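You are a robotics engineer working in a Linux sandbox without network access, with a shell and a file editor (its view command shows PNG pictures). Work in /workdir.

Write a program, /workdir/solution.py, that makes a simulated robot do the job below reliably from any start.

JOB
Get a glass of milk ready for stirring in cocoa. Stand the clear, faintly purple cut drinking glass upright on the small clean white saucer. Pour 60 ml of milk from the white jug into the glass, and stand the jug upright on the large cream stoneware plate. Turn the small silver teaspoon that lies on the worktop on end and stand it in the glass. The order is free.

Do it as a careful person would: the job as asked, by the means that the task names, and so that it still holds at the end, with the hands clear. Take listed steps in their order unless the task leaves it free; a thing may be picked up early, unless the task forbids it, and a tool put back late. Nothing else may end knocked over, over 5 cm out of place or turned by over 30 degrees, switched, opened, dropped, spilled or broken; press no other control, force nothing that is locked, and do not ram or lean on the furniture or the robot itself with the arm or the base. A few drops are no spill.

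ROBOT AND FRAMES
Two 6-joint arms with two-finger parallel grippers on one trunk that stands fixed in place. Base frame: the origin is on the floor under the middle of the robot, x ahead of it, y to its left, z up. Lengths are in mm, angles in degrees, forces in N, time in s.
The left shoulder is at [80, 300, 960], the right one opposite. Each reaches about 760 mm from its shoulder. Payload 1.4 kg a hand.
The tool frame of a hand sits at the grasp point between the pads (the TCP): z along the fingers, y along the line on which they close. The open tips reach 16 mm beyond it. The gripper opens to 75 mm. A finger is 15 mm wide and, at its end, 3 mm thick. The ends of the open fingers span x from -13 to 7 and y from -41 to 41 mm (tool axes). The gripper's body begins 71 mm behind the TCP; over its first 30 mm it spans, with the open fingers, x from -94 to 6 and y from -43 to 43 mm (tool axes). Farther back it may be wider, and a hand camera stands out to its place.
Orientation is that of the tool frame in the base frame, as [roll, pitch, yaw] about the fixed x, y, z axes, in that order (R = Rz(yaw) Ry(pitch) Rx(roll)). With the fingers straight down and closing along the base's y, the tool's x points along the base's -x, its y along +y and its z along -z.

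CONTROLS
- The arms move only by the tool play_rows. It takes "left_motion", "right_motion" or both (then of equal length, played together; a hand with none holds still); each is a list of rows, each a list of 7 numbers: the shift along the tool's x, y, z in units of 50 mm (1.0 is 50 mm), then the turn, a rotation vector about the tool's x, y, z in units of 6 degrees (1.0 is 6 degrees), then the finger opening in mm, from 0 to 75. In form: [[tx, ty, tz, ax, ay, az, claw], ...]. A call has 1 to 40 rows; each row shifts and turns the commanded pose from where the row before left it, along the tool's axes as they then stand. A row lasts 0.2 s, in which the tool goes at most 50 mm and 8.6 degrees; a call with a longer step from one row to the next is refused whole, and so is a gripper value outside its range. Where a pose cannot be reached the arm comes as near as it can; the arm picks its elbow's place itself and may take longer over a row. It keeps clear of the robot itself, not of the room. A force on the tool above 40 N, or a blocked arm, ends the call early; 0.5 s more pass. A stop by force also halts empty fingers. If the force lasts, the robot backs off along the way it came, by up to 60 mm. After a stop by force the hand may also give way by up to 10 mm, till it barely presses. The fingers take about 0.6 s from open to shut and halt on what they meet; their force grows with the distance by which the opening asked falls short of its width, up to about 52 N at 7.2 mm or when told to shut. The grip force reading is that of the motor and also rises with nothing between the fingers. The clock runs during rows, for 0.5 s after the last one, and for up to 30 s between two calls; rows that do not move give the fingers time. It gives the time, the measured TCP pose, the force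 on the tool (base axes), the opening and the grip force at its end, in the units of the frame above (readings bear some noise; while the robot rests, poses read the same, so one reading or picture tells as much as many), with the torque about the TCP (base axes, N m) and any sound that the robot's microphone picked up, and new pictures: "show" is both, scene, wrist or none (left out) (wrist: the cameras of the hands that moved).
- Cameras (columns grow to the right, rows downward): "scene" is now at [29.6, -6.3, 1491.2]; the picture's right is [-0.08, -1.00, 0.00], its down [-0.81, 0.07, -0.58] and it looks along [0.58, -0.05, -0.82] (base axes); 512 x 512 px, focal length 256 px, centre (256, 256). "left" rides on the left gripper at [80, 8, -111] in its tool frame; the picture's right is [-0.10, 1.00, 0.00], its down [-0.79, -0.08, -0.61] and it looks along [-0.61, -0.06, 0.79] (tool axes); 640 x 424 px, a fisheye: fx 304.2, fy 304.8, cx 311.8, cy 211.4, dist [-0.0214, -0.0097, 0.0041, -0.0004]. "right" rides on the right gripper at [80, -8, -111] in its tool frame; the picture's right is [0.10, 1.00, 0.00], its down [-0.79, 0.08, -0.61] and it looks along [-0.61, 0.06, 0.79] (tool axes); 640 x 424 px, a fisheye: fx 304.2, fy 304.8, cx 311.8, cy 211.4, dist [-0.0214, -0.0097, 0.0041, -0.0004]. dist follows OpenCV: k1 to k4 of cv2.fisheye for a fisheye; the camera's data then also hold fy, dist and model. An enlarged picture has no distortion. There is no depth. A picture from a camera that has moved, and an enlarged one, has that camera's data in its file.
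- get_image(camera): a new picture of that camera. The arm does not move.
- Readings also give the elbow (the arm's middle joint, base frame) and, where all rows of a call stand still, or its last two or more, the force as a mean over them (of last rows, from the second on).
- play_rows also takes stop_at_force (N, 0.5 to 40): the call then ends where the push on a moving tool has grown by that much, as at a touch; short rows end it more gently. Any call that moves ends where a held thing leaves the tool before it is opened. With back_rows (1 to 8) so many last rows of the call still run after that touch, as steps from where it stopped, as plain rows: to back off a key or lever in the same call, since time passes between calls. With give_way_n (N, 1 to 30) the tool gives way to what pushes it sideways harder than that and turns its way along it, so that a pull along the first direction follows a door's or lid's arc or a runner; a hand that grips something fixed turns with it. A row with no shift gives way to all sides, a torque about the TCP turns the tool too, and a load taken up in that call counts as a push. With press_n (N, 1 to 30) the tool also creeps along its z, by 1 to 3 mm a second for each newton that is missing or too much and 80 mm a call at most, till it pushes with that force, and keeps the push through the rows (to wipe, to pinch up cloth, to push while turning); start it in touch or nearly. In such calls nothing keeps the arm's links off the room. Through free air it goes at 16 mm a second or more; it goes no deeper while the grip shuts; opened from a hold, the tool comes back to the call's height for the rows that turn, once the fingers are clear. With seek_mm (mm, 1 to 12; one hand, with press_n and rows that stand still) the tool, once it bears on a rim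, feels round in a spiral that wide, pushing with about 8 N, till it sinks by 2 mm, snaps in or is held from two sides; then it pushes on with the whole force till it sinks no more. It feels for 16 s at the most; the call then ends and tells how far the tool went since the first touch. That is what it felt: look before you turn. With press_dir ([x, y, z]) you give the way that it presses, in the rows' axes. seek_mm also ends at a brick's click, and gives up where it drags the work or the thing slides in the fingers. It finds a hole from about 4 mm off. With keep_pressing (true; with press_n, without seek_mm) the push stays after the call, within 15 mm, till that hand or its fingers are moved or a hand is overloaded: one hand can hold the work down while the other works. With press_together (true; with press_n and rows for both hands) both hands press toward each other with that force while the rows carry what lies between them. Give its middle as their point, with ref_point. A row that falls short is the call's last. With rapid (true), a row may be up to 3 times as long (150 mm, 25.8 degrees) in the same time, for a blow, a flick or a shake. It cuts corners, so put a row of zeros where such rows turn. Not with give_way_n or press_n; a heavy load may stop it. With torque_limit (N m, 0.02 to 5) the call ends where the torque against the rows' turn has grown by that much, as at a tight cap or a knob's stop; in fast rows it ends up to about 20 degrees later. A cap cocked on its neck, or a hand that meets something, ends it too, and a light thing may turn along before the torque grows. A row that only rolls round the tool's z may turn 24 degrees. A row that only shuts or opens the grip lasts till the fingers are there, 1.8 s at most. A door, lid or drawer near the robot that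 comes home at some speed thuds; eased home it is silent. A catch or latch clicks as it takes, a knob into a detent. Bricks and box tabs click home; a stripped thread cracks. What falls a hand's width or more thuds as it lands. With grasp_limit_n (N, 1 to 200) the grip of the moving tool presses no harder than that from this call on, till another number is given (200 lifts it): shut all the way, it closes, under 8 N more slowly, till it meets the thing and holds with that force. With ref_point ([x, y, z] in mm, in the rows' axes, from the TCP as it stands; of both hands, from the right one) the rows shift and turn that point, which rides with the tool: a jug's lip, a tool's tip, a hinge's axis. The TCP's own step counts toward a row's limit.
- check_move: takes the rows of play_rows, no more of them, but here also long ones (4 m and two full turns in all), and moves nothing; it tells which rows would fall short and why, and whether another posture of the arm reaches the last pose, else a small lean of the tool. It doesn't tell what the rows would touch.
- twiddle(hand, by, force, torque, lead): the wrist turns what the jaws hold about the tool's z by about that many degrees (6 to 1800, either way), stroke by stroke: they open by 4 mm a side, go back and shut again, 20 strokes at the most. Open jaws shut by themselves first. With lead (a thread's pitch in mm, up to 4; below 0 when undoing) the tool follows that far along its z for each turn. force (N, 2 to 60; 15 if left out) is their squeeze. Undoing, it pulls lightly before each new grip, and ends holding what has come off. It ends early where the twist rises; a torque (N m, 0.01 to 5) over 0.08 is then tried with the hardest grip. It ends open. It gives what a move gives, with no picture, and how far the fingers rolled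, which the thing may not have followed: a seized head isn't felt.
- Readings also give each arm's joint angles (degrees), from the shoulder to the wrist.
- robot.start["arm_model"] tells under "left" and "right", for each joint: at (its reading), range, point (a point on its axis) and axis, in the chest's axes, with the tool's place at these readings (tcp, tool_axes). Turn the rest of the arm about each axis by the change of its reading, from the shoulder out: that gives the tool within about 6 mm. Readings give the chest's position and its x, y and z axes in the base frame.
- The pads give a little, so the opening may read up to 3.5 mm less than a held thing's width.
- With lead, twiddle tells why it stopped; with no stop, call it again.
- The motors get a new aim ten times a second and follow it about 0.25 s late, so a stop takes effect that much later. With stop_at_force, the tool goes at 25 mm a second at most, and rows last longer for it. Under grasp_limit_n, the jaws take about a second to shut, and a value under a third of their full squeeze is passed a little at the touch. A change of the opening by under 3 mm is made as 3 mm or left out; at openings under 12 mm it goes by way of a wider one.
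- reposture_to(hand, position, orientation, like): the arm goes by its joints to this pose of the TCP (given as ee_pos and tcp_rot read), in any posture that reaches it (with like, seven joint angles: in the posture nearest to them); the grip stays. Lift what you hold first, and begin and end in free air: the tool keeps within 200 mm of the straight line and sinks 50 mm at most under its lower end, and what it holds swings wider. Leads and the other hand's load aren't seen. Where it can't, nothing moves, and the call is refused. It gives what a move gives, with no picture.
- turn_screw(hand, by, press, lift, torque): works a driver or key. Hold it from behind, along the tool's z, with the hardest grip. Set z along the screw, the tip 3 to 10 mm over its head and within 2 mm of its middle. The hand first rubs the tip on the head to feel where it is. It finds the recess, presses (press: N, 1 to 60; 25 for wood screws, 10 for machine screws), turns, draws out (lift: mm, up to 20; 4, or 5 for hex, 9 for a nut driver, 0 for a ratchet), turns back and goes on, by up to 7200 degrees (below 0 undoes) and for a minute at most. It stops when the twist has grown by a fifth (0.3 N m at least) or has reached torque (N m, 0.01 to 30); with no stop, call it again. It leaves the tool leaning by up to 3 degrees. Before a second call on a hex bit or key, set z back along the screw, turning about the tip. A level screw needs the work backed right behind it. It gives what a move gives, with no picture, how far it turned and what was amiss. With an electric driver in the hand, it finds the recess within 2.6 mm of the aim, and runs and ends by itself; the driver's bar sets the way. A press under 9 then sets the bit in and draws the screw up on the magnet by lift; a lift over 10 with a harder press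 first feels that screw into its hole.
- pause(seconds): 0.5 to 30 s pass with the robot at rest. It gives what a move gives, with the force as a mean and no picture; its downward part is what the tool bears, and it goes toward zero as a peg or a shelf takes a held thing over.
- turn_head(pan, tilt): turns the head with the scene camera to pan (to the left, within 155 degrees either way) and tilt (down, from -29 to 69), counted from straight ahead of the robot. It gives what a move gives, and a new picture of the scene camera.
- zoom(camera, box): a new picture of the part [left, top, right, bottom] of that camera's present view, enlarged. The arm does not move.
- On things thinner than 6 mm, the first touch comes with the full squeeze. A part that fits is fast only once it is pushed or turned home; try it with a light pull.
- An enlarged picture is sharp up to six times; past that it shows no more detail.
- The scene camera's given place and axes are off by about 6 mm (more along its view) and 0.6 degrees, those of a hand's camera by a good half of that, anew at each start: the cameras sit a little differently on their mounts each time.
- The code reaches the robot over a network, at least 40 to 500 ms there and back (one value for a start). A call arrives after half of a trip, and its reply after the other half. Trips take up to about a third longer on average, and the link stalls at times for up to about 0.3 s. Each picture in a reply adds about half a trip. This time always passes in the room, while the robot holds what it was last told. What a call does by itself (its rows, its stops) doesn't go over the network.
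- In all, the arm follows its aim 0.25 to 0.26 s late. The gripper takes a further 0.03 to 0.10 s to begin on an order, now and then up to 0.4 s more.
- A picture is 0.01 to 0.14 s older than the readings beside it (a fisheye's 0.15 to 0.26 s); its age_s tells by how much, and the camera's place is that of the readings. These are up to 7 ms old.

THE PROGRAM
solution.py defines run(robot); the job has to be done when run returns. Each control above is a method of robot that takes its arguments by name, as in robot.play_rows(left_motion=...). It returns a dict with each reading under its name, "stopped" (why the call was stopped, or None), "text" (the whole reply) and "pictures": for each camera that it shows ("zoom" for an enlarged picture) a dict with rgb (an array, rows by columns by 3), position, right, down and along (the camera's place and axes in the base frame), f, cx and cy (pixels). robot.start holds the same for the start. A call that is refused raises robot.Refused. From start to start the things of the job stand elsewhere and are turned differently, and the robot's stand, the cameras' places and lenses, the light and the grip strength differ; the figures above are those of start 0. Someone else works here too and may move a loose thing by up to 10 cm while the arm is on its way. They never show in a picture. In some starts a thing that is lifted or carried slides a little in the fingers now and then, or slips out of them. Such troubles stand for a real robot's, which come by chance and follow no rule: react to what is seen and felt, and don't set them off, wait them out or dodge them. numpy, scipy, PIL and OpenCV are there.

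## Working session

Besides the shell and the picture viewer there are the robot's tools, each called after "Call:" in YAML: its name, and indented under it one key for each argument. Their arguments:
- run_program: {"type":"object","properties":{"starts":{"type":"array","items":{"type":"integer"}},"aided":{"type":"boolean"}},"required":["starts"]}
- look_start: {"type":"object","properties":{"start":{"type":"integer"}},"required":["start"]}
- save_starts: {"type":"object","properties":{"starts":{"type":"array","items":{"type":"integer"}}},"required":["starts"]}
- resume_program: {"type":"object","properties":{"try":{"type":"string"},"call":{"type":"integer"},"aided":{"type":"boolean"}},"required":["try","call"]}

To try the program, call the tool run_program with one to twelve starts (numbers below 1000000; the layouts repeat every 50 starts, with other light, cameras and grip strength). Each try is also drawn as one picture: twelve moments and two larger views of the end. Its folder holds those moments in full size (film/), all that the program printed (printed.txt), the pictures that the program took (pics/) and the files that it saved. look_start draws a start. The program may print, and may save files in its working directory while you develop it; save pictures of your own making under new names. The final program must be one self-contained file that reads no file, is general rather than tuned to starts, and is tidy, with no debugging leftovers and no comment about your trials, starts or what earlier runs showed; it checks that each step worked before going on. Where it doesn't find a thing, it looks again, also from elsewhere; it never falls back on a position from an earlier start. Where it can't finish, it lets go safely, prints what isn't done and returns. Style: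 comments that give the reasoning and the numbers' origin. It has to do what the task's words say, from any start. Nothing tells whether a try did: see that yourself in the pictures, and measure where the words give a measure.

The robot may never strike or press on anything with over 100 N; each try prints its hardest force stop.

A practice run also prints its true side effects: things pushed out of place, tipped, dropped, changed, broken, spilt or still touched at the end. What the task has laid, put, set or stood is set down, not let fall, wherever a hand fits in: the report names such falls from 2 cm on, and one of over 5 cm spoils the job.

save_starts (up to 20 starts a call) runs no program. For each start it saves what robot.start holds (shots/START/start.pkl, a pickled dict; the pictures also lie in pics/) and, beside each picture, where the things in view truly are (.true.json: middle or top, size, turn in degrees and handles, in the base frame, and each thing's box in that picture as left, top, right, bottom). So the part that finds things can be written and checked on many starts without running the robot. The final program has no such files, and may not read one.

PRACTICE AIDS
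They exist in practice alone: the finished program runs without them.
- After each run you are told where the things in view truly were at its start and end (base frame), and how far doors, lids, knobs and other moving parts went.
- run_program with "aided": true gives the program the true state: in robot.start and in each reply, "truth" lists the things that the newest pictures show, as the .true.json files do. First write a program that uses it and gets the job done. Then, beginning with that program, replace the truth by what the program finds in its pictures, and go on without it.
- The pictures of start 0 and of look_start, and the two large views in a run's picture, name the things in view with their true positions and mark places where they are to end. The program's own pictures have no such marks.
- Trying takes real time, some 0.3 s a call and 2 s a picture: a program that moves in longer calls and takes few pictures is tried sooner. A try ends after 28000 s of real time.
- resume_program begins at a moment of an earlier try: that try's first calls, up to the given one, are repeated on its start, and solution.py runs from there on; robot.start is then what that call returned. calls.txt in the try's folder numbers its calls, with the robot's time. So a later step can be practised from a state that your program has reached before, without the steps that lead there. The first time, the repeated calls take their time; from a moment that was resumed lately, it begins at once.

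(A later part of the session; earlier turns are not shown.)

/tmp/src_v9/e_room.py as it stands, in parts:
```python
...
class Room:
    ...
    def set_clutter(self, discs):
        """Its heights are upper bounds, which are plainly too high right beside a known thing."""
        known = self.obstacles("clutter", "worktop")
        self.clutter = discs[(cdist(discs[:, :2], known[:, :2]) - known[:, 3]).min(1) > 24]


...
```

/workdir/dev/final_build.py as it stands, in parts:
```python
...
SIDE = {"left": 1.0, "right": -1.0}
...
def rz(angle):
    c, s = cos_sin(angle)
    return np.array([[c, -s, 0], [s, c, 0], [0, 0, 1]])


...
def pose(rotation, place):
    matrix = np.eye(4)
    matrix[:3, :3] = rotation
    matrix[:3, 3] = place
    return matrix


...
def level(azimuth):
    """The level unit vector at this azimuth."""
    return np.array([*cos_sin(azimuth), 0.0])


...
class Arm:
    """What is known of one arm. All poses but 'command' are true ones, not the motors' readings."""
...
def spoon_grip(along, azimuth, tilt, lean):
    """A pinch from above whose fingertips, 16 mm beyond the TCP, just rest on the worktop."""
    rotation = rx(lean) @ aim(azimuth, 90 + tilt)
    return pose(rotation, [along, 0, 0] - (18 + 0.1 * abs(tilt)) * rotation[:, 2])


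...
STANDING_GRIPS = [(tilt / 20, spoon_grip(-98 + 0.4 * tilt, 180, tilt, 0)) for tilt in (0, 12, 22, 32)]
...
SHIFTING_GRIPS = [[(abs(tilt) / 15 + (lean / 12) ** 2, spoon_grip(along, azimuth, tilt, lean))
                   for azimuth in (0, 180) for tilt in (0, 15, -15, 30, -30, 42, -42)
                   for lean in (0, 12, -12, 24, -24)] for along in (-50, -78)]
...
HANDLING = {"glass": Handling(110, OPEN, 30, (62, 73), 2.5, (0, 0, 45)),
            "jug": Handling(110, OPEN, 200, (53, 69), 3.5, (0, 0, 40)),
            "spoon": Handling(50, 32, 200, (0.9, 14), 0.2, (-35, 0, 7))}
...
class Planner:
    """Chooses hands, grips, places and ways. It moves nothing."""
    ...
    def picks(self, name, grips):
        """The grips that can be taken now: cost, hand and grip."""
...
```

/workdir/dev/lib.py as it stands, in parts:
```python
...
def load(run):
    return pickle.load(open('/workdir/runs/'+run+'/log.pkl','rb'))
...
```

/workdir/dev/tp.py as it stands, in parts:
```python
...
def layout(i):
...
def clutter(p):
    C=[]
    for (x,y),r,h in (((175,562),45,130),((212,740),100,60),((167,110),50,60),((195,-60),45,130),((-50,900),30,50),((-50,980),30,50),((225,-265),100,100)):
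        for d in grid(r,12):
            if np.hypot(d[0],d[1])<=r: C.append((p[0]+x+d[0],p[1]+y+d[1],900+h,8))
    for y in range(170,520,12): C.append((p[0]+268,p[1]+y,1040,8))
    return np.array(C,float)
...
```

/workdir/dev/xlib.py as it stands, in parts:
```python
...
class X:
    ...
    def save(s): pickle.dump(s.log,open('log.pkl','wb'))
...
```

Call:
run_program:
  starts: [98,99,12321,8059,1115,8784,13774,1601,5692,19294,11090,11336]

```text
start 98: the program ran to its end; ended at 691 s after 323 calls; force stops 0; side effects: none; picture: runs/036_start98/film.png
truly, at the start (base frame, mm): drinking glass middle [524.0, 256.0, 955.0], turned 130.0 degrees; saucer middle [566.0, -47.0, 910.0], turned -93.0 degrees; milk jug middle [698.0, -141.0, 950.0], turned -86.0 degrees; large stoneware plate middle [530.0, -430.0, 912.0], turned -90.0 degrees; teaspoon middle [431.0, 11.0, 907.0], turned 60.0 degrees; purple glass top [524.0, 256.0, 908.0], turned 130.0 degrees; dish brush middle [480.0, 550.0, 920.0], turned -90.0 degrees; notepad middle [697.0, -320.0, 904.0], turned -90.0 degrees; left crockery cupboard door middle [427.0, 293.0, 506.0], turned to 0.0 degrees (shut 0.0, open 108.0); mug middle [705.0, 132.0, 947.0], turned -115.0 degrees; side plate middle [742.0, 310.0, 910.0], turned -90.0 degrees; right crockery cupboard door middle [427.0, -115.0, 506.0], turned to 0.0 degrees (shut 0.0, open 108.0)
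truly, at the end (base frame, mm): drinking glass middle [565.0, -50.0, 961.0], turned 131.0 degrees; saucer middle [566.0, -47.0, 910.0], turned -93.0 degrees; milk jug middle [518.0, -444.0, 958.0], turned -121.0 degrees; large stoneware plate middle [530.0, -430.0, 912.0], turned -90.0 degrees; teaspoon middle [555.0, -41.0, 981.0], turned -61.0 degrees; purple glass top [565.0, -50.0, 914.0], turned 131.0 degrees; dish brush middle [480.0, 550.0, 920.0], turned -90.0 degrees; sink plug middle [680.0, 595.0, 914.0], turned -90.0 degrees; mug middle [725.0, -490.0, 947.0], turned -120.0 degrees
truly, parts that move: left crockery cupboard door turns from 0 (shut) to 108 (open) degrees: 0 at the start, 0 to 0 on the way, 0 at the end; right crockery cupboard door turns from 0 (shut) to 108 (open) degrees: 0 at the start, 0 to 0 on the way, 0 at the end; kettle switch turns from 0 (shut) to 14 (open) degrees: 0 at the start, 0 to 0 on the way, 0 at the end; kettle lid turns from 0 (shut) to 82 (open) degrees: -0 at the start, -0 to -0 on the way, -0 at the end; wall cupboard light button slides from 0 (shut) to 2 (open) mm: -0 at the start, -0 to -0 on the way, -0 at the end; kitchen scale tare button slides from 0 (shut) to 2 (open) mm: -0 at the start, -0 to -0 on the way, -0 at the end
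Trouble: the move was stopped: stopped in row 6 (right hand): the held thing left the tool; the commanded pose is now the measured one
Trouble: the jug has slid in the fingers
Trouble: the move was stopped: stopped in row 3 (left hand): the held thing left the tool; the commanded pose is now the measured one
Done; the glass holds 58 ml of milk.

start 99: the program ran to its end; ended at 393 s after 203 calls; force stops 0; side effects: none; picture: runs/036_start99/film.png
truly, at the start (base frame, mm): drinking glass middle [528.0, 419.0, 955.0], turned 170.0 degrees; saucer middle [499.0, 180.0, 910.0], turned -77.0 degrees; milk jug middle [475.0, -18.0, 950.0], turned -99.0 degrees; large stoneware plate middle [444.0, -259.0, 912.0], turned 90.0 degrees; teaspoon middle [396.0, 318.0, 907.0], turned -27.0 degrees; purple glass top [528.0, 419.0, 908.0], turned 170.0 degrees; dish brush middle [430.0, 700.0, 920.0], turned -90.0 degrees
truly, at the end (base frame, mm): drinking glass middle [499.0, 178.0, 961.0], turned 169.0 degrees; saucer middle [499.0, 180.0, 910.0], turned -77.0 degrees; milk jug middle [442.0, -276.0, 958.0], turned -95.0 degrees; large stoneware plate middle [444.0, -259.0, 912.0], turned 90.0 degrees; teaspoon middle [511.0, 170.0, 981.0], turned 149.0 degrees; purple glass top [499.0, 178.0, 914.0], turned 169.0 degrees; dish brush middle [430.0, 700.0, 920.0], turned -90.0 degrees; kitchen scale tare button middle [619.0, -600.0, 919.0], slid to -0.0 (shut 0.0, open 2.0); sink plug middle [630.0, 745.0, 914.0], turned -90.0 degrees; mug middle [675.0, -340.0, 947.0], turned -120.0 degrees; side plate middle [692.0, 460.0, 910.0], turned -90.0 degrees; kitchen scale middle [705.0, -545.0, 909.0], turned -90.0 degrees; block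 of cheese middle [720.0, -551.0, 933.0], turned -90.0 degrees
truly, parts that move: kitchen scale tare button slides from 0 (shut) to 2 (open) mm: -0 at the start, -0 to -0 on the way, -0 at the end; kettle switch turns from 0 (shut) to 14 (open) degrees: 0 at the start, 0 to 0 on the way, 0 at the end; kettle lid turns from 0 (shut) to 82 (open) degrees: -0 at the start, -0 to -0 on the way, -0 at the end; wall cupboard light button slides from 0 (shut) to 2 (open) mm: -0 at the start, -0 to -0 on the way, -0 at the end; left crockery cupboard door turns from 0 (shut) to 108 (open) degrees: 0 at the start, 0 to 0 on the way, 0 at the end
Done; the glass holds 61 ml of milk.

start 12321: the program ran to its end; ended at 596 s after 261 calls; force stops 0; side effects: none; picture: runs/036_start12321/film.png
truly, at the start (base frame, mm): drinking glass middle [595.0, 194.0, 955.0], turned -179.0 degrees; saucer middle [595.0, 70.0, 910.0], turned 96.0 degrees; milk jug middle [543.0, -76.0, 950.0], turned -19.0 degrees; large stoneware plate middle [530.0, -330.0, 912.0], turned -90.0 degrees; teaspoon middle [447.0, 306.0, 907.0], turned -147.0 degrees; purple glass top [595.0, 194.0, 908.0], turned -179.0 degrees; dish brush middle [480.0, 650.0, 920.0], turned -90.0 degrees; notepad middle [697.0, -220.0, 904.0], turned -90.0 degrees; left crockery cupboard door middle [427.0, 393.0, 506.0], turned to 0.0 degrees (shut 0.0, open 108.0); mug middle [705.0, 232.0, 947.0], turned -115.0 degrees; mug middle [725.0, -390.0, 947.0], turned -120.0 degrees; side plate middle [742.0, 410.0, 910.0], turned -90.0 degrees
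truly, at the end (base frame, mm): drinking glass middle [595.0, 70.0, 961.0], turned 179.0 degrees; saucer middle [595.0, 70.0, 910.0], turned 96.0 degrees; milk jug middle [519.0, -343.0, 958.0], turned -106.0 degrees; large stoneware plate middle [530.0, -330.0, 912.0], turned -90.0 degrees; teaspoon middle [595.0, 68.0, 976.0], turned 143.0 degrees; purple glass top [595.0, 70.0, 914.0], turned 179.0 degrees; dish brush middle [480.0, 650.0, 920.0], turned -90.0 degrees; sink plug middle [680.0, 695.0, 914.0], turned -90.0 degrees; kitchen scale tare button middle [669.0, -650.0, 919.0], slid to -0.0 (shut 0.0, open 2.0)
truly, parts that move: left crockery cupboard door turns from 0 (shut) to 108 (open) degrees: 0 at the start, 0 to 0 on the way, 0 at the end; kitchen scale tare button slides from 0 (shut) to 2 (open) mm: -0 at the start, -0 to -0 on the way, -0 at the end; kettle switch turns from 0 (shut) to 14 (open) degrees: 0 at the start, 0 to 0 on the way, 0 at the end; wall cupboard light button slides from 0 (shut) to 2 (open) mm: -0 at the start, -0 to -0 on the way, -0 at the end; kettle lid turns from 0 (shut) to 82 (open) degrees: -0 at the start, -0 to -0 on the way, -0 at the end
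Trouble: the jug has slid in the fingers
Trouble: the spoon is not where it was seen
Done; the glass holds 61 ml of milk.

start 8059: the program ran to its end; ended at 586 s after 226 calls; force stops 0; side effects: none; picture: runs/036_start8059/film.png
truly, at the start (base frame, mm): drinking glass middle [512.0, 305.0, 955.0], turned -31.0 degrees; saucer middle [578.0, 62.0, 910.0], turned -179.0 degrees; milk jug middle [587.0, -79.0, 950.0], turned 87.0 degrees; large stoneware plate middle [530.0, -330.0, 912.0], turned -90.0 degrees; teaspoon middle [447.0, 150.0, 907.0], turned 113.0 degrees; purple glass top [512.0, 305.0, 908.0], turned -31.0 degrees; dish brush middle [480.0, 650.0, 920.0], turned -90.0 degrees; notepad middle [697.0, -220.0, 904.0], turned -90.0 degrees; left crockery cupboard door middle [427.0, 393.0, 506.0], turned to 0.0 degrees (shut 0.0, open 108.0); mug middle [705.0, 232.0, 947.0], turned -115.0 degrees; mug middle [725.0, -390.0, 947.0], turned -120.0 degrees
truly, at the end (base frame, mm): drinking glass middle [579.0, 61.0, 961.0], turned -30.0 degrees; saucer middle [578.0, 62.0, 910.0], turned -179.0 degrees; milk jug middle [526.0, -346.0, 958.0], turned -92.0 degrees; large stoneware plate middle [530.0, -330.0, 912.0], turned -90.0 degrees; teaspoon middle [580.0, 58.0, 976.0], turned 151.0 degrees; purple glass top [579.0, 61.0, 914.0], turned -30.0 degrees; dish brush middle [480.0, 650.0, 920.0], turned -90.0 degrees; sink plug middle [680.0, 695.0, 914.0], turned -90.0 degrees; kitchen scale tare button middle [669.0, -650.0, 919.0], slid to -0.0 (shut 0.0, open 2.0)
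truly, parts that move: left crockery cupboard door turns from 0 (shut) to 108 (open) degrees: 0 at the start, 0 to 0 on the way, 0 at the end; kitchen scale tare button slides from 0 (shut) to 2 (open) mm: -0 at the start, -0 to -0 on the way, -0 at the end; kettle switch turns from 0 (shut) to 14 (open) degrees: 0 at the start, 0 to 0 on the way, 0 at the end; kettle lid turns from 0 (shut) to 82 (open) degrees: -0 at the start, -0 to -0 on the way, -0 at the end; wall cupboard light button slides from 0 (shut) to 2 (open) mm: -0 at the start, -0 to -0 on the way, -0 at the end; right crockery cupboard door turns from 0 (shut) to 108 (open) degrees: 0 at the start, 0 to 0 on the way, 0 at the end
Done; the glass holds 63 ml of milk.

start 1115: the program ran to its end; ended at 468 s after 219 calls; force stops 0; side effects: none; picture: runs/036_start1115/film.png
truly, at the start (base frame, mm): drinking glass middle [516.0, 231.0, 955.0], turned 87.0 degrees; saucer middle [597.0, 48.0, 910.0], turned -71.0 degrees; milk jug middle [438.0, -15.0, 950.0], turned -2.0 degrees; large stoneware plate middle [480.0, -330.0, 912.0], turned -90.0 degrees; teaspoon middle [417.0, 220.0, 907.0], turned -111.0 degrees; purple glass top [516.0, 231.0, 908.0], turned 87.0 degrees; dish brush middle [430.0, 650.0, 920.0], turned -90.0 degrees; mug middle [655.0, 232.0, 947.0], turned -115.0 degrees; side plate middle [692.0, 410.0, 910.0], turned -90.0 degrees; kitchen scale tare button middle [619.0, -650.0, 919.0], slid to -0.0 (shut 0.0, open 2.0)
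truly, at the end (base frame, mm): drinking glass middle [595.0, 47.0, 961.0], turned 87.0 degrees; saucer middle [597.0, 48.0, 910.0], turned -72.0 degrees; milk jug middle [473.0, -344.0, 958.0], turned -105.0 degrees; large stoneware plate middle [480.0, -330.0, 912.0], turned -90.0 degrees; teaspoon middle [596.0, 45.0, 976.0], turned 136.0 degrees; dish brush middle [430.0, 650.0, 920.0], turned -90.0 degrees; sink plug middle [630.0, 695.0, 914.0], turned -90.0 degrees; kitchen scale tare button middle [619.0, -650.0, 919.0], slid to -0.0 (shut 0.0, open 2.0); mug middle [675.0, -390.0, 947.0], turned -120.0 degrees; side plate middle [692.0, 410.0, 910.0], turned -90.0 degrees
truly, parts that move: kitchen scale tare button slides from 0 (shut) to 2 (open) mm: -0 at the start, -0 to -0 on the way, -0 at the end; kettle switch turns from 0 (shut) to 14 (open) degrees: 0 at the start, 0 to 0 on the way, 0 at the end; kettle lid turns from 0 (shut) to 82 (open) degrees: -0 at the start, -0 to -0 on the way, -0 at the end; wall cupboard light button slides from 0 (shut) to 2 (open) mm: -0 at the start, -0 to -0 on the way, -0 at the end; left crockery cupboard door turns from 0 (shut) to 108 (open) degrees: 0 at the start, 0 to 0 on the way, 0 at the end
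Trouble: the jug has slid in the fingers
Done; the glass holds 59 ml of milk.

start 8784: the program ran to its end; ended at 643 s after 316 calls; force stops 0; side effects: none; picture: runs/036_start8784/film.png
truly, at the start (base frame, mm): drinking glass middle [582.0, 190.0, 955.0], turned -43.0 degrees; saucer middle [647.0, -1.0, 910.0], turned -80.0 degrees; milk jug middle [591.0, -160.0, 950.0], turned 156.0 degrees; large stoneware plate middle [580.0, -380.0, 912.0], turned -90.0 degrees; teaspoon middle [472.0, 219.0, 907.0], turned -110.0 degrees; purple glass top [582.0, 190.0, 908.0], turned -43.0 degrees; dish brush middle [530.0, 600.0, 920.0], turned -90.0 degrees; mug middle [755.0, 182.0, 947.0], turned -115.0 degrees; left crockery cupboard door middle [477.0, 343.0, 506.0], turned to 0.0 degrees (shut 0.0, open 108.0); side plate middle [792.0, 360.0, 910.0], turned -90.0 degrees; notepad middle [747.0, -270.0, 904.0], turned -90.0 degrees
truly, at the end (base frame, mm): drinking glass middle [646.0, 2.0, 961.0], turned 5.0 degrees; saucer middle [647.0, -1.0, 910.0], turned -80.0 degrees; milk jug middle [572.0, -391.0, 958.0], turned -107.0 degrees; large stoneware plate middle [580.0, -380.0, 912.0], turned -90.0 degrees; teaspoon middle [659.0, -6.0, 981.0], turned 168.0 degrees; purple glass top [646.0, 2.0, 914.0], turned 5.0 degrees; dish brush middle [530.0, 600.0, 920.0], turned -90.0 degrees
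truly, parts that move: left crockery cupboard door turns from 0 (shut) to 108 (open) degrees: 0 at the start, 0 to 0 on the way, 0 at the end; kettle switch turns from 0 (shut) to 14 (open) degrees: 0 at the start, 0 to 0 on the way, 0 at the end; kettle lid turns from 0 (shut) to 82 (open) degrees: -0 at the start, -0 to -0 on the way, -0 at the end; kitchen scale tare button slides from 0 (shut) to 2 (open) mm: -0 at the start, -0 to -0 on the way, -0 at the end
Trouble: the jug has slid in the fingers
Trouble: the jug has slid in the fingers
Done; the glass holds 59 ml of milk.

start 13774: the program ran to its end; ended at 594 s after 210 calls; force stops 0; side effects: none; picture: runs/036_start13774/film.png
truly, at the start (base frame, mm): drinking glass middle [544.0, 217.0, 955.0], turned 45.0 degrees; saucer middle [611.0, 3.0, 910.0], turned -83.0 degrees; milk jug middle [675.0, -200.0, 950.0], turned 179.0 degrees; large stoneware plate middle [580.0, -480.0, 912.0], turned -90.0 degrees; teaspoon middle [483.0, -44.0, 907.0], turned -86.0 degrees; purple glass top [544.0, 217.0, 908.0], turned 45.0 degrees; dish brush middle [530.0, 500.0, 920.0], turned -90.0 degrees; notepad middle [747.0, -370.0, 904.0], turned -90.0 degrees; left crockery cupboard door middle [477.0, 243.0, 506.0], turned to 0.0 degrees (shut 0.0, open 108.0); side plate middle [792.0, 260.0, 910.0], turned -90.0 degrees; right crockery cupboard door middle [477.0, -165.0, 506.0], turned to 0.0 degrees (shut 0.0, open 108.0); sink plug middle [730.0, 545.0, 914.0], turned -90.0 degrees; mug middle [755.0, 82.0, 947.0], turned -115.0 degrees; mug middle [775.0, -540.0, 947.0], turned -120.0 degrees
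truly, at the end (base frame, mm): drinking glass middle [614.0, 5.0, 961.0], turned 45.0 degrees; saucer middle [612.0, 4.0, 910.0], turned -83.0 degrees; milk jug middle [572.0, -497.0, 958.0], turned -122.0 degrees; large stoneware plate middle [580.0, -480.0, 912.0], turned -90.0 degrees; teaspoon middle [538.0, -30.0, 907.0], turned -78.0 degrees; purple glass top [614.0, 5.0, 914.0], turned 45.0 degrees; dish brush middle [530.0, 500.0, 920.0], turned -90.0 degrees
truly, parts that move: left crockery cupboard door turns from 0 (shut) to 108 (open) degrees: 0 at the start, 0 to 0 on the way, 0 at the end; right crockery cupboard door turns from 0 (shut) to 108 (open) degrees: 0 at the start, 0 to 0 on the way, 0 at the end; kettle switch turns from 0 (shut) to 14 (open) degrees: 0 at the start, 0 to 0 on the way, 0 at the end; kitchen scale tare button slides from 0 (shut) to 2 (open) mm: -0 at the start, -0 to -0 on the way, -0 at the end; kettle lid turns from 0 (shut) to 82 (open) degrees: -0 at the start, -0 to -0 on the way, -0 at the end
Trouble: the spoon is not where it was seen
Trouble: no next step is within reach
Trouble: no next step is within reach
Trouble: no next step is within reach
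Trouble: no next step is within reach
Trouble: no next step is within reach
Trouble: no next step is within reach
Trouble: no next step is within reach
Trouble: no next step is within reach
Not done: the spoon is not in the glass

start 1601: the program ran to its end; ended at 400 s after 185 calls; force stops 0; side effects: none; picture: runs/036_start1601/film.png
truly, at the start (base frame, mm): drinking glass middle [477.0, 328.0, 955.0], turned -142.0 degrees; saucer middle [480.0, 80.0, 910.0], turned -90.0 degrees; milk jug middle [416.0, -87.0, 950.0], turned -121.0 degrees; large stoneware plate middle [430.0, -330.0, 912.0], turned -90.0 degrees; teaspoon middle [332.0, 148.0, 907.0], turned -107.0 degrees; purple glass top [477.0, 328.0, 908.0], turned -142.0 degrees; dish brush middle [380.0, 650.0, 920.0], turned -90.0 degrees; kitchen scale tare button middle [569.0, -650.0, 919.0], slid to -0.0 (shut 0.0, open 2.0); mug middle [625.0, -390.0, 947.0], turned -120.0 degrees; sink plug middle [580.0, 695.0, 914.0], turned -90.0 degrees
truly, at the end (base frame, mm): drinking glass middle [480.0, 79.0, 961.0], turned -139.0 degrees; saucer middle [480.0, 80.0, 910.0], turned -90.0 degrees; milk jug middle [425.0, -347.0, 958.0], turned -107.0 degrees; large stoneware plate middle [430.0, -330.0, 912.0], turned -90.0 degrees; teaspoon middle [478.0, 76.0, 976.0], turned 130.0 degrees; purple glass top [480.0, 79.0, 914.0], turned -139.0 degrees; dish brush middle [380.0, 650.0, 920.0], turned -90.0 degrees; sink plug middle [580.0, 695.0, 914.0], turned -90.0 degrees; kitchen scale tare button middle [569.0, -650.0, 919.0], slid to -0.0 (shut 0.0, open 2.0); mug middle [625.0, -390.0, 947.0], turned -120.0 degrees; kitchen scale middle [655.0, -595.0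, 909.0], turned -90.0 degrees; block of cheese middle [670.0, -601.0, 933.0], turned -90.0 degrees; side plate middle [642.0, 410.0, 910.0], turned -90.0 degrees; notepad middle [597.0, -220.0, 904.0], turned -90.0 degrees; sponge middle [702.0, 613.0, 916.0]
truly, parts that move: kitchen scale tare button slides from 0 (shut) to 2 (open) mm: -0 at the start, -0 to -0 on the way, -0 at the end; kettle switch turns from 0 (shut) to 14 (open) degrees: 0 at the start, 0 to 0 on the way, 0 at the end; kettle lid turns from 0 (shut) to 82 (open) degrees: -0 at the start, -0 to -0 on the way, -0 at the end; wall cupboard light button slides from 0 (shut) to 2 (open) mm: -0 at the start, -0 to -0 on the way, -0 at the end
Trouble: the left arm has not followed
Done; the glass holds 61 ml of milk.

start 5692: the program ran to its end; ended at 575 s after 255 calls; force stops 0; side effects: none; picture: runs/036_start5692/film.png
truly, at the start (base frame, mm): drinking glass middle [590.0, 357.0, 955.0], turned 7.0 degrees; saucer middle [503.0, 123.0, 910.0], turned -79.0 degrees; milk jug middle [518.0, -33.0, 950.0], turned 165.0 degrees; large stoneware plate middle [530.0, -330.0, 912.0], turned -90.0 degrees; teaspoon middle [454.0, 296.0, 907.0], turned -136.0 degrees; purple glass top [590.0, 357.0, 908.0], turned 7.0 degrees; dish brush middle [480.0, 650.0, 920.0], turned -90.0 degrees; notepad middle [697.0, -220.0, 904.0], turned -90.0 degrees; left crockery cupboard door middle [427.0, 393.0, 506.0], turned to 0.0 degrees (shut 0.0, open 108.0); mug middle [705.0, 232.0, 947.0], turned -115.0 degrees; mug middle [725.0, -390.0, 947.0], turned -120.0 degrees
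truly, at the end (base frame, mm): drinking glass middle [506.0, 122.0, 961.0], turned 11.0 degrees; saucer middle [503.0, 123.0, 910.0], turned -79.0 degrees; milk jug middle [523.0, -347.0, 958.0], turned -108.0 degrees; large stoneware plate middle [530.0, -330.0, 912.0], turned -90.0 degrees; teaspoon middle [507.0, 121.0, 976.0], turned 164.0 degrees; purple glass top [506.0, 122.0, 914.0], turned 11.0 degrees; dish brush middle [480.0, 650.0, 920.0], turned -90.0 degrees; sink plug middle [680.0, 695.0, 914.0], turned -90.0 degrees; kitchen scale tare button middle [669.0, -650.0, 919.0], slid to -0.0 (shut 0.0, open 2.0)
truly, parts that move: left crockery cupboard door turns from 0 (shut) to 108 (open) degrees: 0 at the start, 0 to 0 on the way, 0 at the end; kitchen scale tare button slides from 0 (shut) to 2 (open) mm: -0 at the start, -0 to -0 on the way, -0 at the end; kettle switch turns from 0 (shut) to 14 (open) degrees: 0 at the start, 0 to 0 on the way, 0 at the end; kettle lid turns from 0 (shut) to 82 (open) degrees: -0 at the start, -0 to -0 on the way, -0 at the end; wall cupboard light button slides from 0 (shut) to 2 (open) mm: -0 at the start, -0 to -0 on the way, -0 at the end
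Trouble: the glass has slid in the fingers
Trouble: the move was stopped: stopped in row 5 (left hand): the held thing left the tool; the commanded pose is now the measured one
Trouble: the move was stopped: stopped in row 5 (left hand): the held thing left the tool; the commanded pose is now the measured one
Done; the glass holds 58 ml of milk.

start 19294: the program ran to its end; ended at 469 s after 201 calls; force stops 0; side effects: none; picture: runs/036_start19294/film.png
truly, at the start (base frame, mm): drinking glass middle [524.0, 443.0, 955.0], turned 39.0 degrees; saucer middle [628.0, 101.0, 910.0], turned -178.0 degrees; milk jug middle [407.0, 26.0, 950.0], turned 153.0 degrees; large stoneware plate middle [480.0, -230.0, 912.0], turned -90.0 degrees; teaspoon middle [383.0, 189.0, 907.0], turned -115.0 degrees; purple glass top [524.0, 443.0, 908.0], turned 39.0 degrees; dish brush middle [430.0, 750.0, 920.0], turned -90.0 degrees; kitchen scale tare button middle [619.0, -550.0, 919.0], slid to -0.0 (shut 0.0, open 2.0); mug middle [675.0, -290.0, 947.0], turned -120.0 degrees; left crockery cupboard door middle [377.0, 493.0, 506.0], turned to 0.0 degrees (shut 0.0, open 108.0); kitchen scale middle [705.0, -495.0, 909.0], turned -90.0 degrees; notepad middle [647.0, -120.0, 904.0], turned -90.0 degrees; sink plug middle [630.0, 795.0, 914.0], turned -90.0 degrees; block of cheese middle [720.0, -501.0, 933.0], turned -90.0 degrees
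truly, at the end (base frame, mm): drinking glass middle [628.0, 100.0, 961.0], turned 39.0 degrees; saucer middle [628.0, 101.0, 910.0], turned -178.0 degrees; milk jug middle [473.0, -249.0, 958.0], turned -95.0 degrees; large stoneware plate middle [480.0, -230.0, 912.0], turned -90.0 degrees; teaspoon middle [630.0, 99.0, 976.0], turned 173.0 degrees; purple glass top [628.0, 100.0, 914.0], turned 39.0 degrees; dish brush middle [430.0, 750.0, 920.0], turned -90.0 degrees; kitchen scale tare button middle [619.0, -550.0, 919.0], slid to -0.0 (shut 0.0, open 2.0); side plate middle [692.0, 510.0, 910.0], turned -90.0 degrees; sink plug middle [630.0, 795.0, 914.0], turned -90.0 degrees; mug middle [655.0, 332.0, 947.0], turned -115.0 degrees; kitchen scale middle [705.0, -495.0, 909.0], turned -90.0 degrees; block of cheese middle [720.0, -501.0, 933.0], turned -90.0 degrees; mug middle [675.0, -290.0, 947.0], turned -120.0 degrees
truly, parts that move: kitchen scale tare button slides from 0 (shut) to 2 (open) mm: -0 at the start, -0 to -0 on the way, -0 at the end; left crockery cupboard door turns from 0 (shut) to 108 (open) degrees: 0 at the start, 0 to 0 on the way, 0 at the end; kettle switch turns from 0 (shut) to 14 (open) degrees: 0 at the start, 0 to 0 on the way, 0 at the end; kettle lid turns from 0 (shut) to 82 (open) degrees: -0 at the start, -0 to -0 on the way, -0 at the end; wall cupboard light button slides from 0 (shut) to 2 (open) mm: -0 at the start, -0 to -0 on the way, -0 at the end; right crockery cupboard door turns from 0 (shut) to 108 (open) degrees: 0 at the start, 0 to 0 on the way, 0 at the end
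Done; the glass holds 60 ml of milk.

start 11090: the program ran to its end; ended at 368 s after 189 calls; force stops 0; side effects: none; picture: runs/036_start11090/film.png
truly, at the start (base frame, mm): drinking glass middle [527.0, 262.0, 955.0], turned 67.0 degrees; saucer middle [490.0, 117.0, 910.0], turned -94.0 degrees; milk jug middle [496.0, -47.0, 950.0], turned -72.0 degrees; large stoneware plate middle [480.0, -280.0, 912.0], turned -90.0 degrees; teaspoon middle [407.0, 295.0, 907.0], turned -104.0 degrees; purple glass top [527.0, 262.0, 908.0], turned 67.0 degrees; mug middle [655.0, 282.0, 947.0], turned -115.0 degrees; dish brush middle [430.0, 700.0, 920.0], turned -90.0 degrees; kitchen scale tare button middle [619.0, -600.0, 919.0], slid to -0.0 (shut 0.0, open 2.0); side plate middle [692.0, 460.0, 910.0], turned -90.0 degrees
truly, at the end (base frame, mm): drinking glass middle [488.0, 113.0, 961.0], turned 70.0 degrees; saucer middle [490.0, 114.0, 910.0], turned -93.0 degrees; milk jug middle [478.0, -298.0, 958.0], turned -97.0 degrees; large stoneware plate middle [480.0, -280.0, 912.0], turned -90.0 degrees; teaspoon middle [488.0, 110.0, 976.0], turned 162.0 degrees; purple glass top [488.0, 113.0, 914.0], turned 70.0 degrees; dish brush middle [430.0, 700.0, 920.0], turned -90.0 degrees; kitchen scale tare button middle [619.0, -600.0, 919.0], slid to -0.0 (shut 0.0, open 2.0); sink plug middle [630.0, 745.0, 914.0], turned -90.0 degrees; mug middle [675.0, -340.0, 947.0], turned -120.0 degrees; side plate middle [692.0, 460.0, 910.0], turned -90.0 degrees; kitchen scale middle [705.0, -545.0, 909.0], turned -90.0 degrees; block of cheese middle [720.0, -551.0, 933.0], turned -90.0 degrees
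truly, parts that move: kitchen scale tare button slides from 0 (shut) to 2 (open) mm: -0 at the start, -0 to -0 on the way, -0 at the end; kettle switch turns from 0 (shut) to 14 (open) degrees: 0 at the start, 0 to 0 on the way, 0 at the end; kettle lid turns from 0 (shut) to 82 (open) degrees: -0 at the start, -0 to -0 on the way, -0 at the end; wall cupboard light button slides from 0 (shut) to 2 (open) mm: -0 at the start, -0 to -0 on the way, -0 at the end; left crockery cupboard door turns from 0 (shut) to 108 (open) degrees: 0 at the start, 0 to 0 on the way, 0 at the end
Trouble: the move was stopped: stopped in row 5 (left hand): the held thing left the tool; the commanded pose is now the measured one
Done; the glass holds 58 ml of milk.

start 11336: the program ran to its end; ended at 468 s after 199 calls; force stops 0; side effects: none; picture: runs/036_start11336/film.png
truly, at the start (base frame, mm): drinking glass middle [505.0, 337.0, 955.0], turned 59.0 degrees; saucer middle [566.0, -1.0, 910.0], turned 161.0 degrees; milk jug middle [388.0, -102.0, 950.0], turned -153.0 degrees; large stoneware plate middle [480.0, -380.0, 912.0], turned -90.0 degrees; teaspoon middle [414.0, 182.0, 907.0], turned 54.0 degrees; purple glass top [505.0, 337.0, 908.0], turned 59.0 degrees; dish brush middle [430.0, 600.0, 920.0], turned -90.0 degrees
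truly, at the end (base frame, mm): drinking glass middle [567.0, -1.0, 961.0], turned 57.0 degrees; saucer middle [566.0, -1.0, 910.0], turned 161.0 degrees; milk jug middle [474.0, -395.0, 958.0], turned -109.0 degrees; large stoneware plate middle [480.0, -380.0, 912.0], turned -90.0 degrees; teaspoon middle [569.0, -3.0, 976.0], turned 158.0 degrees; dish brush middle [430.0, 600.0, 920.0], turned -90.0 degrees; sink plug middle [630.0, 645.0, 914.0], turned -90.0 degrees; mug middle [675.0, -440.0, 947.0], turned -120.0 degrees; kitchen scale tare button middle [619.0, -700.0, 919.0], slid to -0.0 (shut 0.0, open 2.0); notepad middle [647.0, -270.0, 904.0], turned -90.0 degrees
truly, parts that move: kitchen scale tare button slides from 0 (shut) to 2 (open) mm: -0 at the start, -0 to -0 on the way, -0 at the end; kettle switch turns from 0 (shut) to 14 (open) degrees: 0 at the start, 0 to 0 on the way, 0 at the end; kettle lid turns from 0 (shut) to 82 (open) degrees: -0 at the start, -0 to -0 on the way, -0 at the end; wall cupboard light button slides from 0 (shut) to 2 (open) mm: -0 at the start, -0 to -0 on the way, -0 at the end; left crockery cupboard door turns from 0 (shut) to 108 (open) degrees: 0 at the start, 0 to 0 on the way, 0 at the end
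Trouble: the glass is not where it was seen
Done; the glass holds 61 ml of milk.
```

```bash
cd /workdir; python - <<'EOF'
from PIL import Image
im=Image.open('runs/036_start13774/film.png'); print(im.size)
import glob
for d in sorted(glob.glob('runs/036_*')): print(d, sorted(glob.glob(d+'/pics/*zoom.png'))[-1], len(glob.glob(d+'/pics/*zoom.png')))
EOF
```

```text
(1280, 1000)
runs/036_start11090 runs/036_start11090/pics/217_zoom.png 42
runs/036_start1115 runs/036_start1115/pics/248_zoom.png 43
runs/036_start11336 runs/036_start11336/pics/231_zoom.png 44
runs/036_start12321 runs/036_start12321/pics/295_zoom.png 51
runs/036_start13774 runs/036_start13774/pics/242_zoom.png 62
runs/036_start1601 runs/036_start1601/pics/217_zoom.png 38
runs/036_start19294 runs/036_start19294/pics/235_zoom.png 45
runs/036_start5692 runs/036_start5692/pics/290_zoom.png 50
runs/036_start8059 runs/036_start8059/pics/266_zoom.png 45
runs/036_start8784 runs/036_start8784/pics/351_zoom.png 50
runs/036_start98 runs/036_start98/pics/363_zoom.png 54
runs/036_start99 runs/036_start99/pics/232_zoom.png 43
```

View /workdir/runs/036_start13774/film.png

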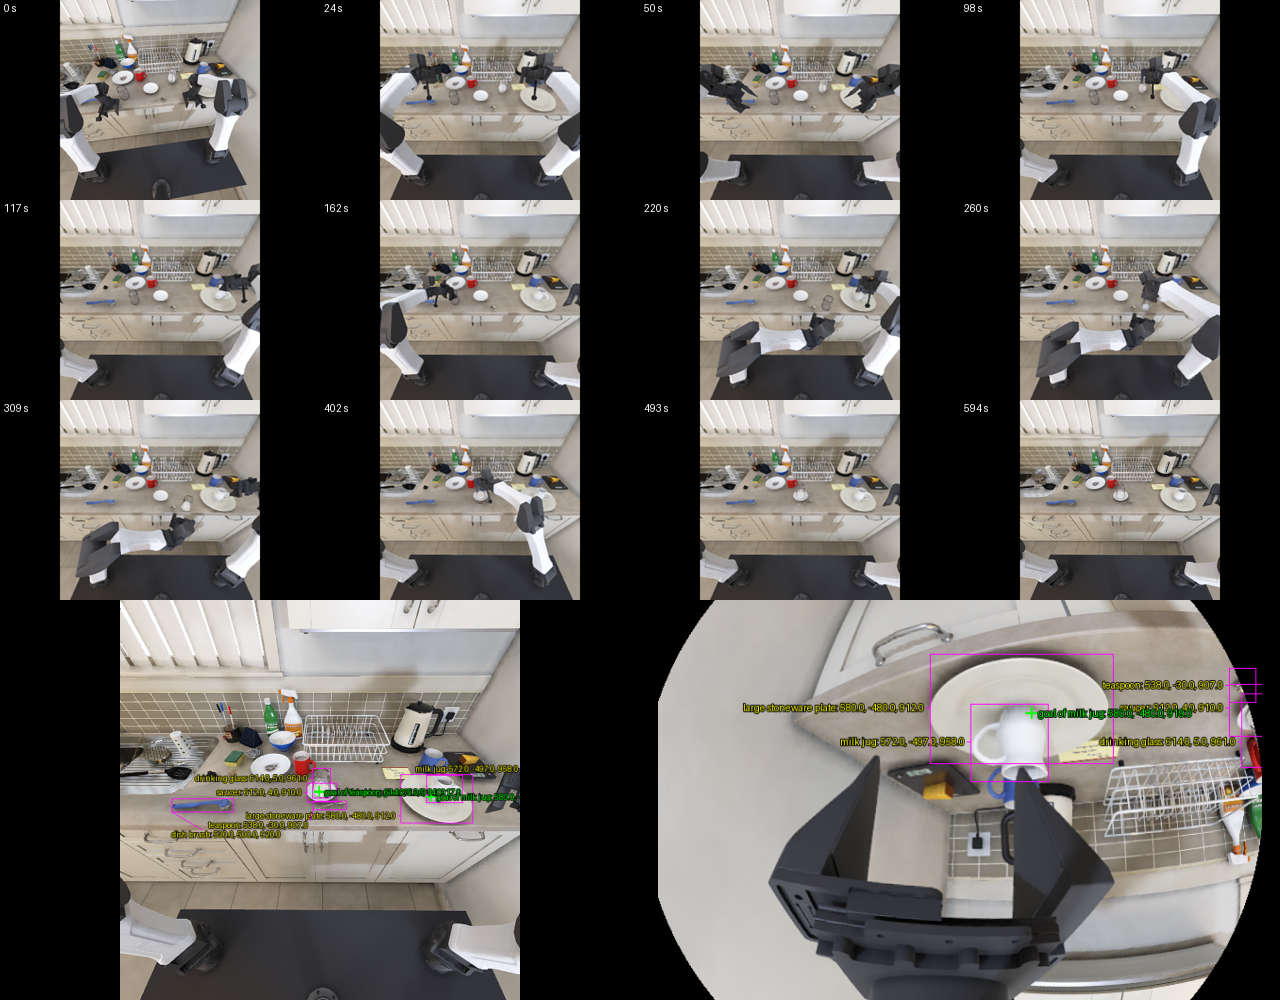

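```bash
cd /workdir; python - <<'EOF'
from PIL import Image, ImageDraw
import glob, json, numpy as np
ims=[]
for s in (98,99,12321,8059,1115,8784,13774,1601,5692,19294,11090,11336):
    d=f'runs/036_start{s}/pics/'
    Z=[(f,json.load(open(f))) for f in sorted(glob.glob(d+'*zoom.json'))]
    pos=lambda j:(j.get('position') or j.get('camera',{}).get('position'))
    low=[f for f,j in Z if pos(j)[2]<1100]
    a=Image.open(low[-1][:-5]+'.png').rotate(180).resize((210,210))
    hi=[f for f,j in Z if pos(j)[2]>1100][-3:]
    b=Image.open(hi[1][:-5]+'.png').resize((210,210))
    im=Image.new('RGB',(420,210)); im.paste(a,(0,0)); im.paste(b,(210,0)); ImageDraw.Draw(im).text((3,3),str(s),fill='yellow'); ims.append(im)
S=Image.new('RGB',(1260,840))
for k,i in enumerate(ims): S.paste(i,(k%3*420,k//3*210))
S.save('/tmp/d3.png')
EOF
```

```text
(no output)
```

View /tmp/d3.png

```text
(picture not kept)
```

```bash
cd /workdir; cat src/e_room.py | sed -n 1,125p; cat src/g_milk.py; grep -n "" runs/036_start13774/calls.txt | sed -n 128,165p | cut -c1-50 | tr '\n' ';'
```

```text
# ------------------------------------------------------------------------------------------------
# The room: what stands where, and what is in the way
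# ------------------------------------------------------------------------------------------------
# Everything is enclosed in upright discs. For a thing, in its own frame: x, y, bottom, top, radius.

BULK = {"glass": [(0, 0, 0, GLASS_HEIGHT, 38)],
        "jug": [(0, 0, 0, 101, 38), (-50, 0, 25, 95, 13), (-67, 0, 38, 90, 11)],
        "spoon": [(0, 0, 0, 13, 21)] + [(x, 0, 0, 15, 11) for x in (-30, -50, -70, -90, -110)],
        "saucer": [(0, 0, 0, SAUCER_RIM, SAUCER_RADIUS)],
        "plate": [(0, 0, 0, PLATE_RIM, PLATE_RADIUS)]}
SPOON_IN_GLASS = (0, 0, 100, 145, 48)       # its handle may lean over the rim at any side
FOOT = 30.0                                 # about the radius on which glass and jug stand
NEAR, FAR = np.array([250.0, -620.0]), np.array([830.0, 620.0])     # corners of the arms' range


def lattice(xs, ys, zs):
    return np.stack(np.meshgrid(xs, ys, zs, indexing="ij"), 3).astype(float)


def front_edge(view, behind):
    """The x of the worktop's front edge, which lies before the given x.

    It is the first line across the whole worktop, coming from the back: the sheen on the edge's
    rounding, some 12 mm in. The median across leaves the things out.
    """
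    xs = np.arange(behind, NEAR[0], -1.0)
    pixels = view.pixels(lattice(xs, np.arange(-400, 500, 4), [TOP])[:, :, 0])
    grey = sample(np.log(view.rgb.astype(np.float32).mean(2) + 10), pixels)
    lines = np.nonzero(np.abs(np.median(grey[3:] - grey[:-3], axis=1)) > 0.045)[0]
    return (xs[lines[0]] if len(lines) else behind) - 12


def find_clutter(view, edge):
    """Discs (x, y, top, radius) around all that the view's clear part shows on the worktop.

    Bare worktop is of one hue, without sharp edges, and in one piece with its front strip. On any
    other spot something may stand, as high as the line of sight stays off bare worktop.
    """
    points = lattice(np.arange(edge + 30, FAR[0], 12), np.arange(-756, 757, 12), TOP + np.arange(0, 140, 5))
    pixels = view.pixels(points)
    strip = pixels[:6, 8:-20, 0]            # from the right end to the sink
    colours = relative_colours(view)
    colours -= np.median(sample(colours, strip[:, 27:]), axis=(0, 1))
    alike = (tint(colours) < 0.16) & (colours.mean(2) > -0.7)
    smooth = edge_field(view.rgb, 1.5)[..., 2] < 0.6
    pieces = cv2.connectedComponents(view.clear * (alike & smooth), connectivity=4)[1]
    votes = np.bincount(sample(pieces.astype(np.float32), np.round(strip)).astype(int).ravel())
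    covered = view.clear * ~np.isin(pieces, np.nonzero(votes[1:] > 15)[0] + 1)
    covered = cv2.morphologyEx(covered, cv2.MORPH_OPEN, np.ones((7, 7), np.uint8))      # specks
    heights = 5.0 * np.cumprod(sample(covered, pixels), axis=2).sum(2)
    return np.insert(points[:, :, 0] + UP * heights[..., None], 3, 8, axis=2)[heights > 0]


def mouth_changed(before, after, glass):
    """Whether two views from one place differ over the glass. A spoon changes 150 square mm and more."""
    pixels = after.pixels(glass + lattice(range(-60, 51), range(-50, 51), [GLASS_HEIGHT + 10]))
    change = sample(relative_colours(after) - relative_colours(before), pixels).mean(3)
    return int(np.sum(np.abs(change - np.median(change)) > 0.1)) > 40


class Room:
    def __init__(self):
        self.things = {}                    # name: frame; the spoon only while it lies about
        self.spoon_in_glass = False
        self.edge = NEAR[0]
        self.clutter = np.zeros((0, 4))

    def place(self, name):
        return self.things[name][:3, 3]

    @contextlib.contextmanager
    def supposing(self, name, frame):
        """For planning ahead: as if a thing stood in this frame."""
        stands, self.things[name] = self.things[name], frame
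        yield
        self.things[name] = stands

    def seated(self, frame):
        """The frame in which a glass or jug stands at that spot; on a dish's slope it leans inward."""
        place, upright = frame[:3, 3], rz(azimuth_of(frame[:3, 1]) - 90)
        for name, dish in DISHES.items():
            if name in self.things and (off := apart(place, self.place(name))) < dish.radii[-1] + FOOT - 10:
                inner, outer = off - FOOT, min(off + FOOT, dish.radii[-1])
                low, high = np.interp([inner, outer], *dish)
                slope = (high - low) / (outer - inner)
                lean = math.degrees(math.atan(slope)) * level(azimuth_of(self.place(name) - place) + 90)
                return pose(turn(lean) @ upright, [*place[:2], TOP + low + FOOT * slope])
        return pose(upright, [*place[:2], TOP])

    def bulk(self, name):
        return np.array(BULK[name] + [SPOON_IN_GLASS] * (name == "glass" and self.spoon_in_glass), float)

    def hide(self, view, name):
        """Leave a thing out of a view."""
        for x, y, bottom, top, radius in self.bulk(name):
            rings = np.concatenate([ring(radius + 6, height, 16) for height in (bottom - 3, top + 3)])
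            view.hide(apply(self.things[name], rings + [x, y, 0]))

    def obstacles(self, *without):
        """Discs (x, y, top, radius) around everything; the worktop is one with a huge radius."""
        discs = [self.clutter] * ("clutter" not in without)
        discs += [[(self.edge + 1e6, 0, TOP, 1e6)]] * ("worktop" not in without)
        for name, frame in self.things.items():
            if name not in without:
                bulk = self.bulk(name)
                discs.append(np.column_stack([apply(frame, bulk[:, [0, 1, 3]]), bulk[:, 4]]))
        return np.concatenate(discs)

    def set_clutter(self, discs):
        """Its heights are upper bounds, which are plainly too high right beside a known thing."""
        known = self.obstacles("clutter", "worktop")
        self.clutter = discs[(cdist(discs[:, :2], known[:, :2]) - known[:, 3]).min(1) > 24]


def needed_lift(discs, obstacles, margin):
    """How far moving discs (pose, disc; x, y, bottom, radius) have to rise to clear the obstacles.

    The margin, one number or one for each pose, is kept both beside and above them.
    """
    margin = np.broadcast_to(np.reshape(margin, (-1, 1)), discs.shape[:2]).ravel()
    flat = discs.reshape(-1, 4)
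    reach = obstacles[:, 3:] + flat[:, 3].max() + margin.max()
    near = obstacles[((obstacles[:, :2] + reach > flat[:, :2].min(0))


# ------------------------------------------------------------------------------------------------
# Measuring the milk
# ------------------------------------------------------------------------------------------------
# Seen from the side, milk is an even light band that begins at the glass's floor; above it, the cut
# pattern makes the wall busy. Both ends are read from one picture, so the camera's pitch drops out.

MILK = 60.0                                 # ml
ML_PER_MM = 3.7                             # the glass is 68.6 mm wide inside
ML_PER_DEGREE = 4.5                         # the most that the jug gives for a degree of tilt
RIPPLES = 2.0                               # ml that it reads more right after a pour than at rest
BLURRED_ENDS = 0.7                          # mm that the band seems shorter than it is
WALL_HEIGHTS = np.arange(-4, 45, 0.1)


def unrolled_wall(view, glass):
    """The picture of the glass's near wall by height (rows) and angle (columns)."""
    toward = azimuth_of(view.eye - glass)
    ways = np.array([level(toward + angle) for angle in np.arange(-50, 50.1, 0.5)])
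    points = glass + 35 * ways + UP * WALL_HEIGHTS[:, None, None]
    return sample(view.rgb.astype(np.float32), view.pixels(points))


def read_milk(wall):
    """The millilitres that an unrolled wall shows; under about 25 it shows none."""
    light = cv2.GaussianBlur(np.log(wall.mean(2) + 10), (0, 0), 3, sigmaY=1.5)
    slope = np.percentile(np.abs(np.gradient(light, WALL_HEIGHTS, axis=0)), 70, axis=1)
    busy = slope > 0.04                     # a mm; ten times what the grain gives
    inside = GLASS_FLOOR + 6                # above the floor even if the heights are 4 mm off
    bottom = WALL_HEIGHTS[busy & (WALL_HEIGHTS < inside)].max(initial=0)
    top = WALL_HEIGHTS[busy & (WALL_HEIGHTS > inside)].min(initial=WALL_HEIGHTS[-1])
    if bottom < GLASS_FLOOR - 5 or busy[WALL_HEIGHTS > 32].mean() < 0.35:
        raise Trouble("the glass is not where the milk goes")
    return ML_PER_MM * (top - bottom + BLURRED_ENDS) if top - bottom > 4 else 0.0
128:128 274.1 s zoom;129:129 275.3 s play_rows;130:130 278.4 s pause;131:131 278.6 s zoom;132:132 279.5 s play_rows;133:133 282.7 s pause;134:134 282.8 s zoom;135:135 283.8 s play_rows;136:136 286.9 s pause;137:137 287.1 s zoom;138:138 291.9 s play_rows;139:139 292.1 s zoom;140:140 293.9 s play_rows;141:141 295.6 s play_rows;142:142 297.3 s play_rows;143:143 298.5 s play_rows;144:144 299.4 s play_rows;145:145 300.2 s play_rows;146:146 300.4 s zoom;147:147 302.7 s play_rows;148:148 303.7 s play_rows;149:149 305.8 s play_rows;150:150 308.5 s play_rows;151:151 311.2 s play_rows;152:152 312.0 s reposture_to;153:153 318.3 s play_rows;154:154 319.2 s reposture_to;155:155 319.4 s zoom;156:156 319.6 s zoom;157:157 319.9 s zoom;158:158 348.6 s play_rows;159:159 348.7 s get_image;160:160 354.9 s play_rows;161:161 355.8 s reposture_to;162:162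 355.9 s zoom;163:163 356.2 s zoom;164:164 356.4 s zoom;165:165 381.2 s play_rows;
```

```bash
cd /workdir; sed -n 125,160p src/e_room.py; cd dev; cat > t74.py <<'EOF'
from lib import *
import tp
def room(i):
    s,T=tp.layout(i);R=Room();R.things=T;R.edge=T['plate'][0,3]-150+4;C=tp.clutter(T['plate'][:3,3]);R.set_clutter(C)
    return R,Planner({h:Arm(h,s) for h in SIDE},R)
if __name__=='__main__':
    R,P=room(24); T=R.things
    T['spoon']=pose(rz(-78),np.array([538,-30,900.])+49*level(-78)); T['glass']=pose(np.eye(3),[510,-190,900]); T['jug']=pose(rz(58),[582,-480,908])
    print(len(P.picks('spoon',STANDING_GRIPS)),[len(P.picks('spoon',g)) for g in SHIFTING_GRIPS])
    for op in (32,26,20):
      HANDLING['spoon']=HANDLING['spoon']._replace(opening=op)
      for along in (-110,-104,-98,-78,-50,-32):
        G=[(abs(tilt)/15+(lean/12)**2,spoon_grip(along,az,tilt,lean)) for az in (0,180) for tilt in (0,15,-15,30,-30,42,-42) for lean in (0,12,-12,24,-24)]
        p=P.picks('spoon',G); print(op,along,len(p),'%.1f'%min([c for c,*_ in p],default=99))
EOF
python t74.py
```

```text
    near = obstacles[((obstacles[:, :2] + reach > flat[:, :2].min(0))
                      & (obstacles[:, :2] - reach < flat[:, :2].max(0))).all(1)
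                     & (obstacles[:, 2] + margin.max() > flat[:, 2].min())]
    beside = cdist(flat[:, :2], near[:, :2]) - near[:, 3] < (flat[:, 3] + margin)[:, None]
    tops = np.where(beside, near[:, 2], -np.inf).max(1, initial=-np.inf)
    return np.maximum(tops + margin - flat[:, 2], 0).reshape(discs.shape[:2]).max(1)


def discs_at(frames, parts):
    """The discs of parts (x, y, z, radius, depth of its bottom below z) that ride in these frames."""
    frames = np.asarray(frames)
    places = parts[:, :3] @ frames[..., :3, :3].swapaxes(-1, -2) + frames[..., None, :3, 3]
    return np.concatenate([places - UP * parts[:, 4:], np.broadcast_to(parts[:, 3:4], (*places.shape[:-1], 1))], -1)


def hand_parts(opening):
    """Balls that enclose the fingers with their fins, the gripper's body, its camera and the wrist."""
    balls = [(80, 0, -111, 24), (40, 0, -120, 22), (-44, 0, -135, 42), (-44, 0, -190, 40)]
    for side in (1, -1):
        balls += [(x, side * (opening / 2 + out), z, radius) for x, out, z, radius
                  in ((-2, 2, 10, 7), (-3, 5, -9, 10), (-5, 10, -31, 15), (-6, 12, -55, 18),
                      (-20, 3, -22, 10), (-35, 5, -45, 14), (-60, 4, -62, 12))]
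        balls += [(x, side * 22, -93, 27) for x in (-18, -70)]
    return np.array([(*ball, ball[3]) for ball in balls], float)


def arm_balls(arm, tools, opening):
    """Balls (x, y, z, radius) around the hand, the forearm and the bulky upper arm at each of these poses."""
    parts, balls = hand_parts(opening), []
    for tool in tools:
        joints = chain(arm.base, joints_for(arm.base, tool))[0]
        balls += [np.column_stack([apply(tool, parts[:, :3]), parts[:, 3]]),
                  np.insert(np.linspace(joints[2], joints[3], 6), 3, 42, axis=1),
                  np.insert(np.linspace(joints[1], joints[2], 5)[:-1], 3, 65, axis=1)]
    return np.concatenate(balls)
0 [0, 0]
32 -110 7 5.8
32 -104 1 9.8
32 -98 0 99.0
32 -78 0 99.0
32 -50 0 99.0
32 -32 0 99.0
26 -110 8 5.8
26 -104 5 6.8
26 -98 1 9.8
26 -78 0 99.0
26 -50 0 99.0
26 -32 0 99.0
20 -110 8 5.8
20 -104 8 5.8
20 -98 3 6.8
20 -78 0 99.0
20 -50 0 99.0
20 -32 1 12.2
```

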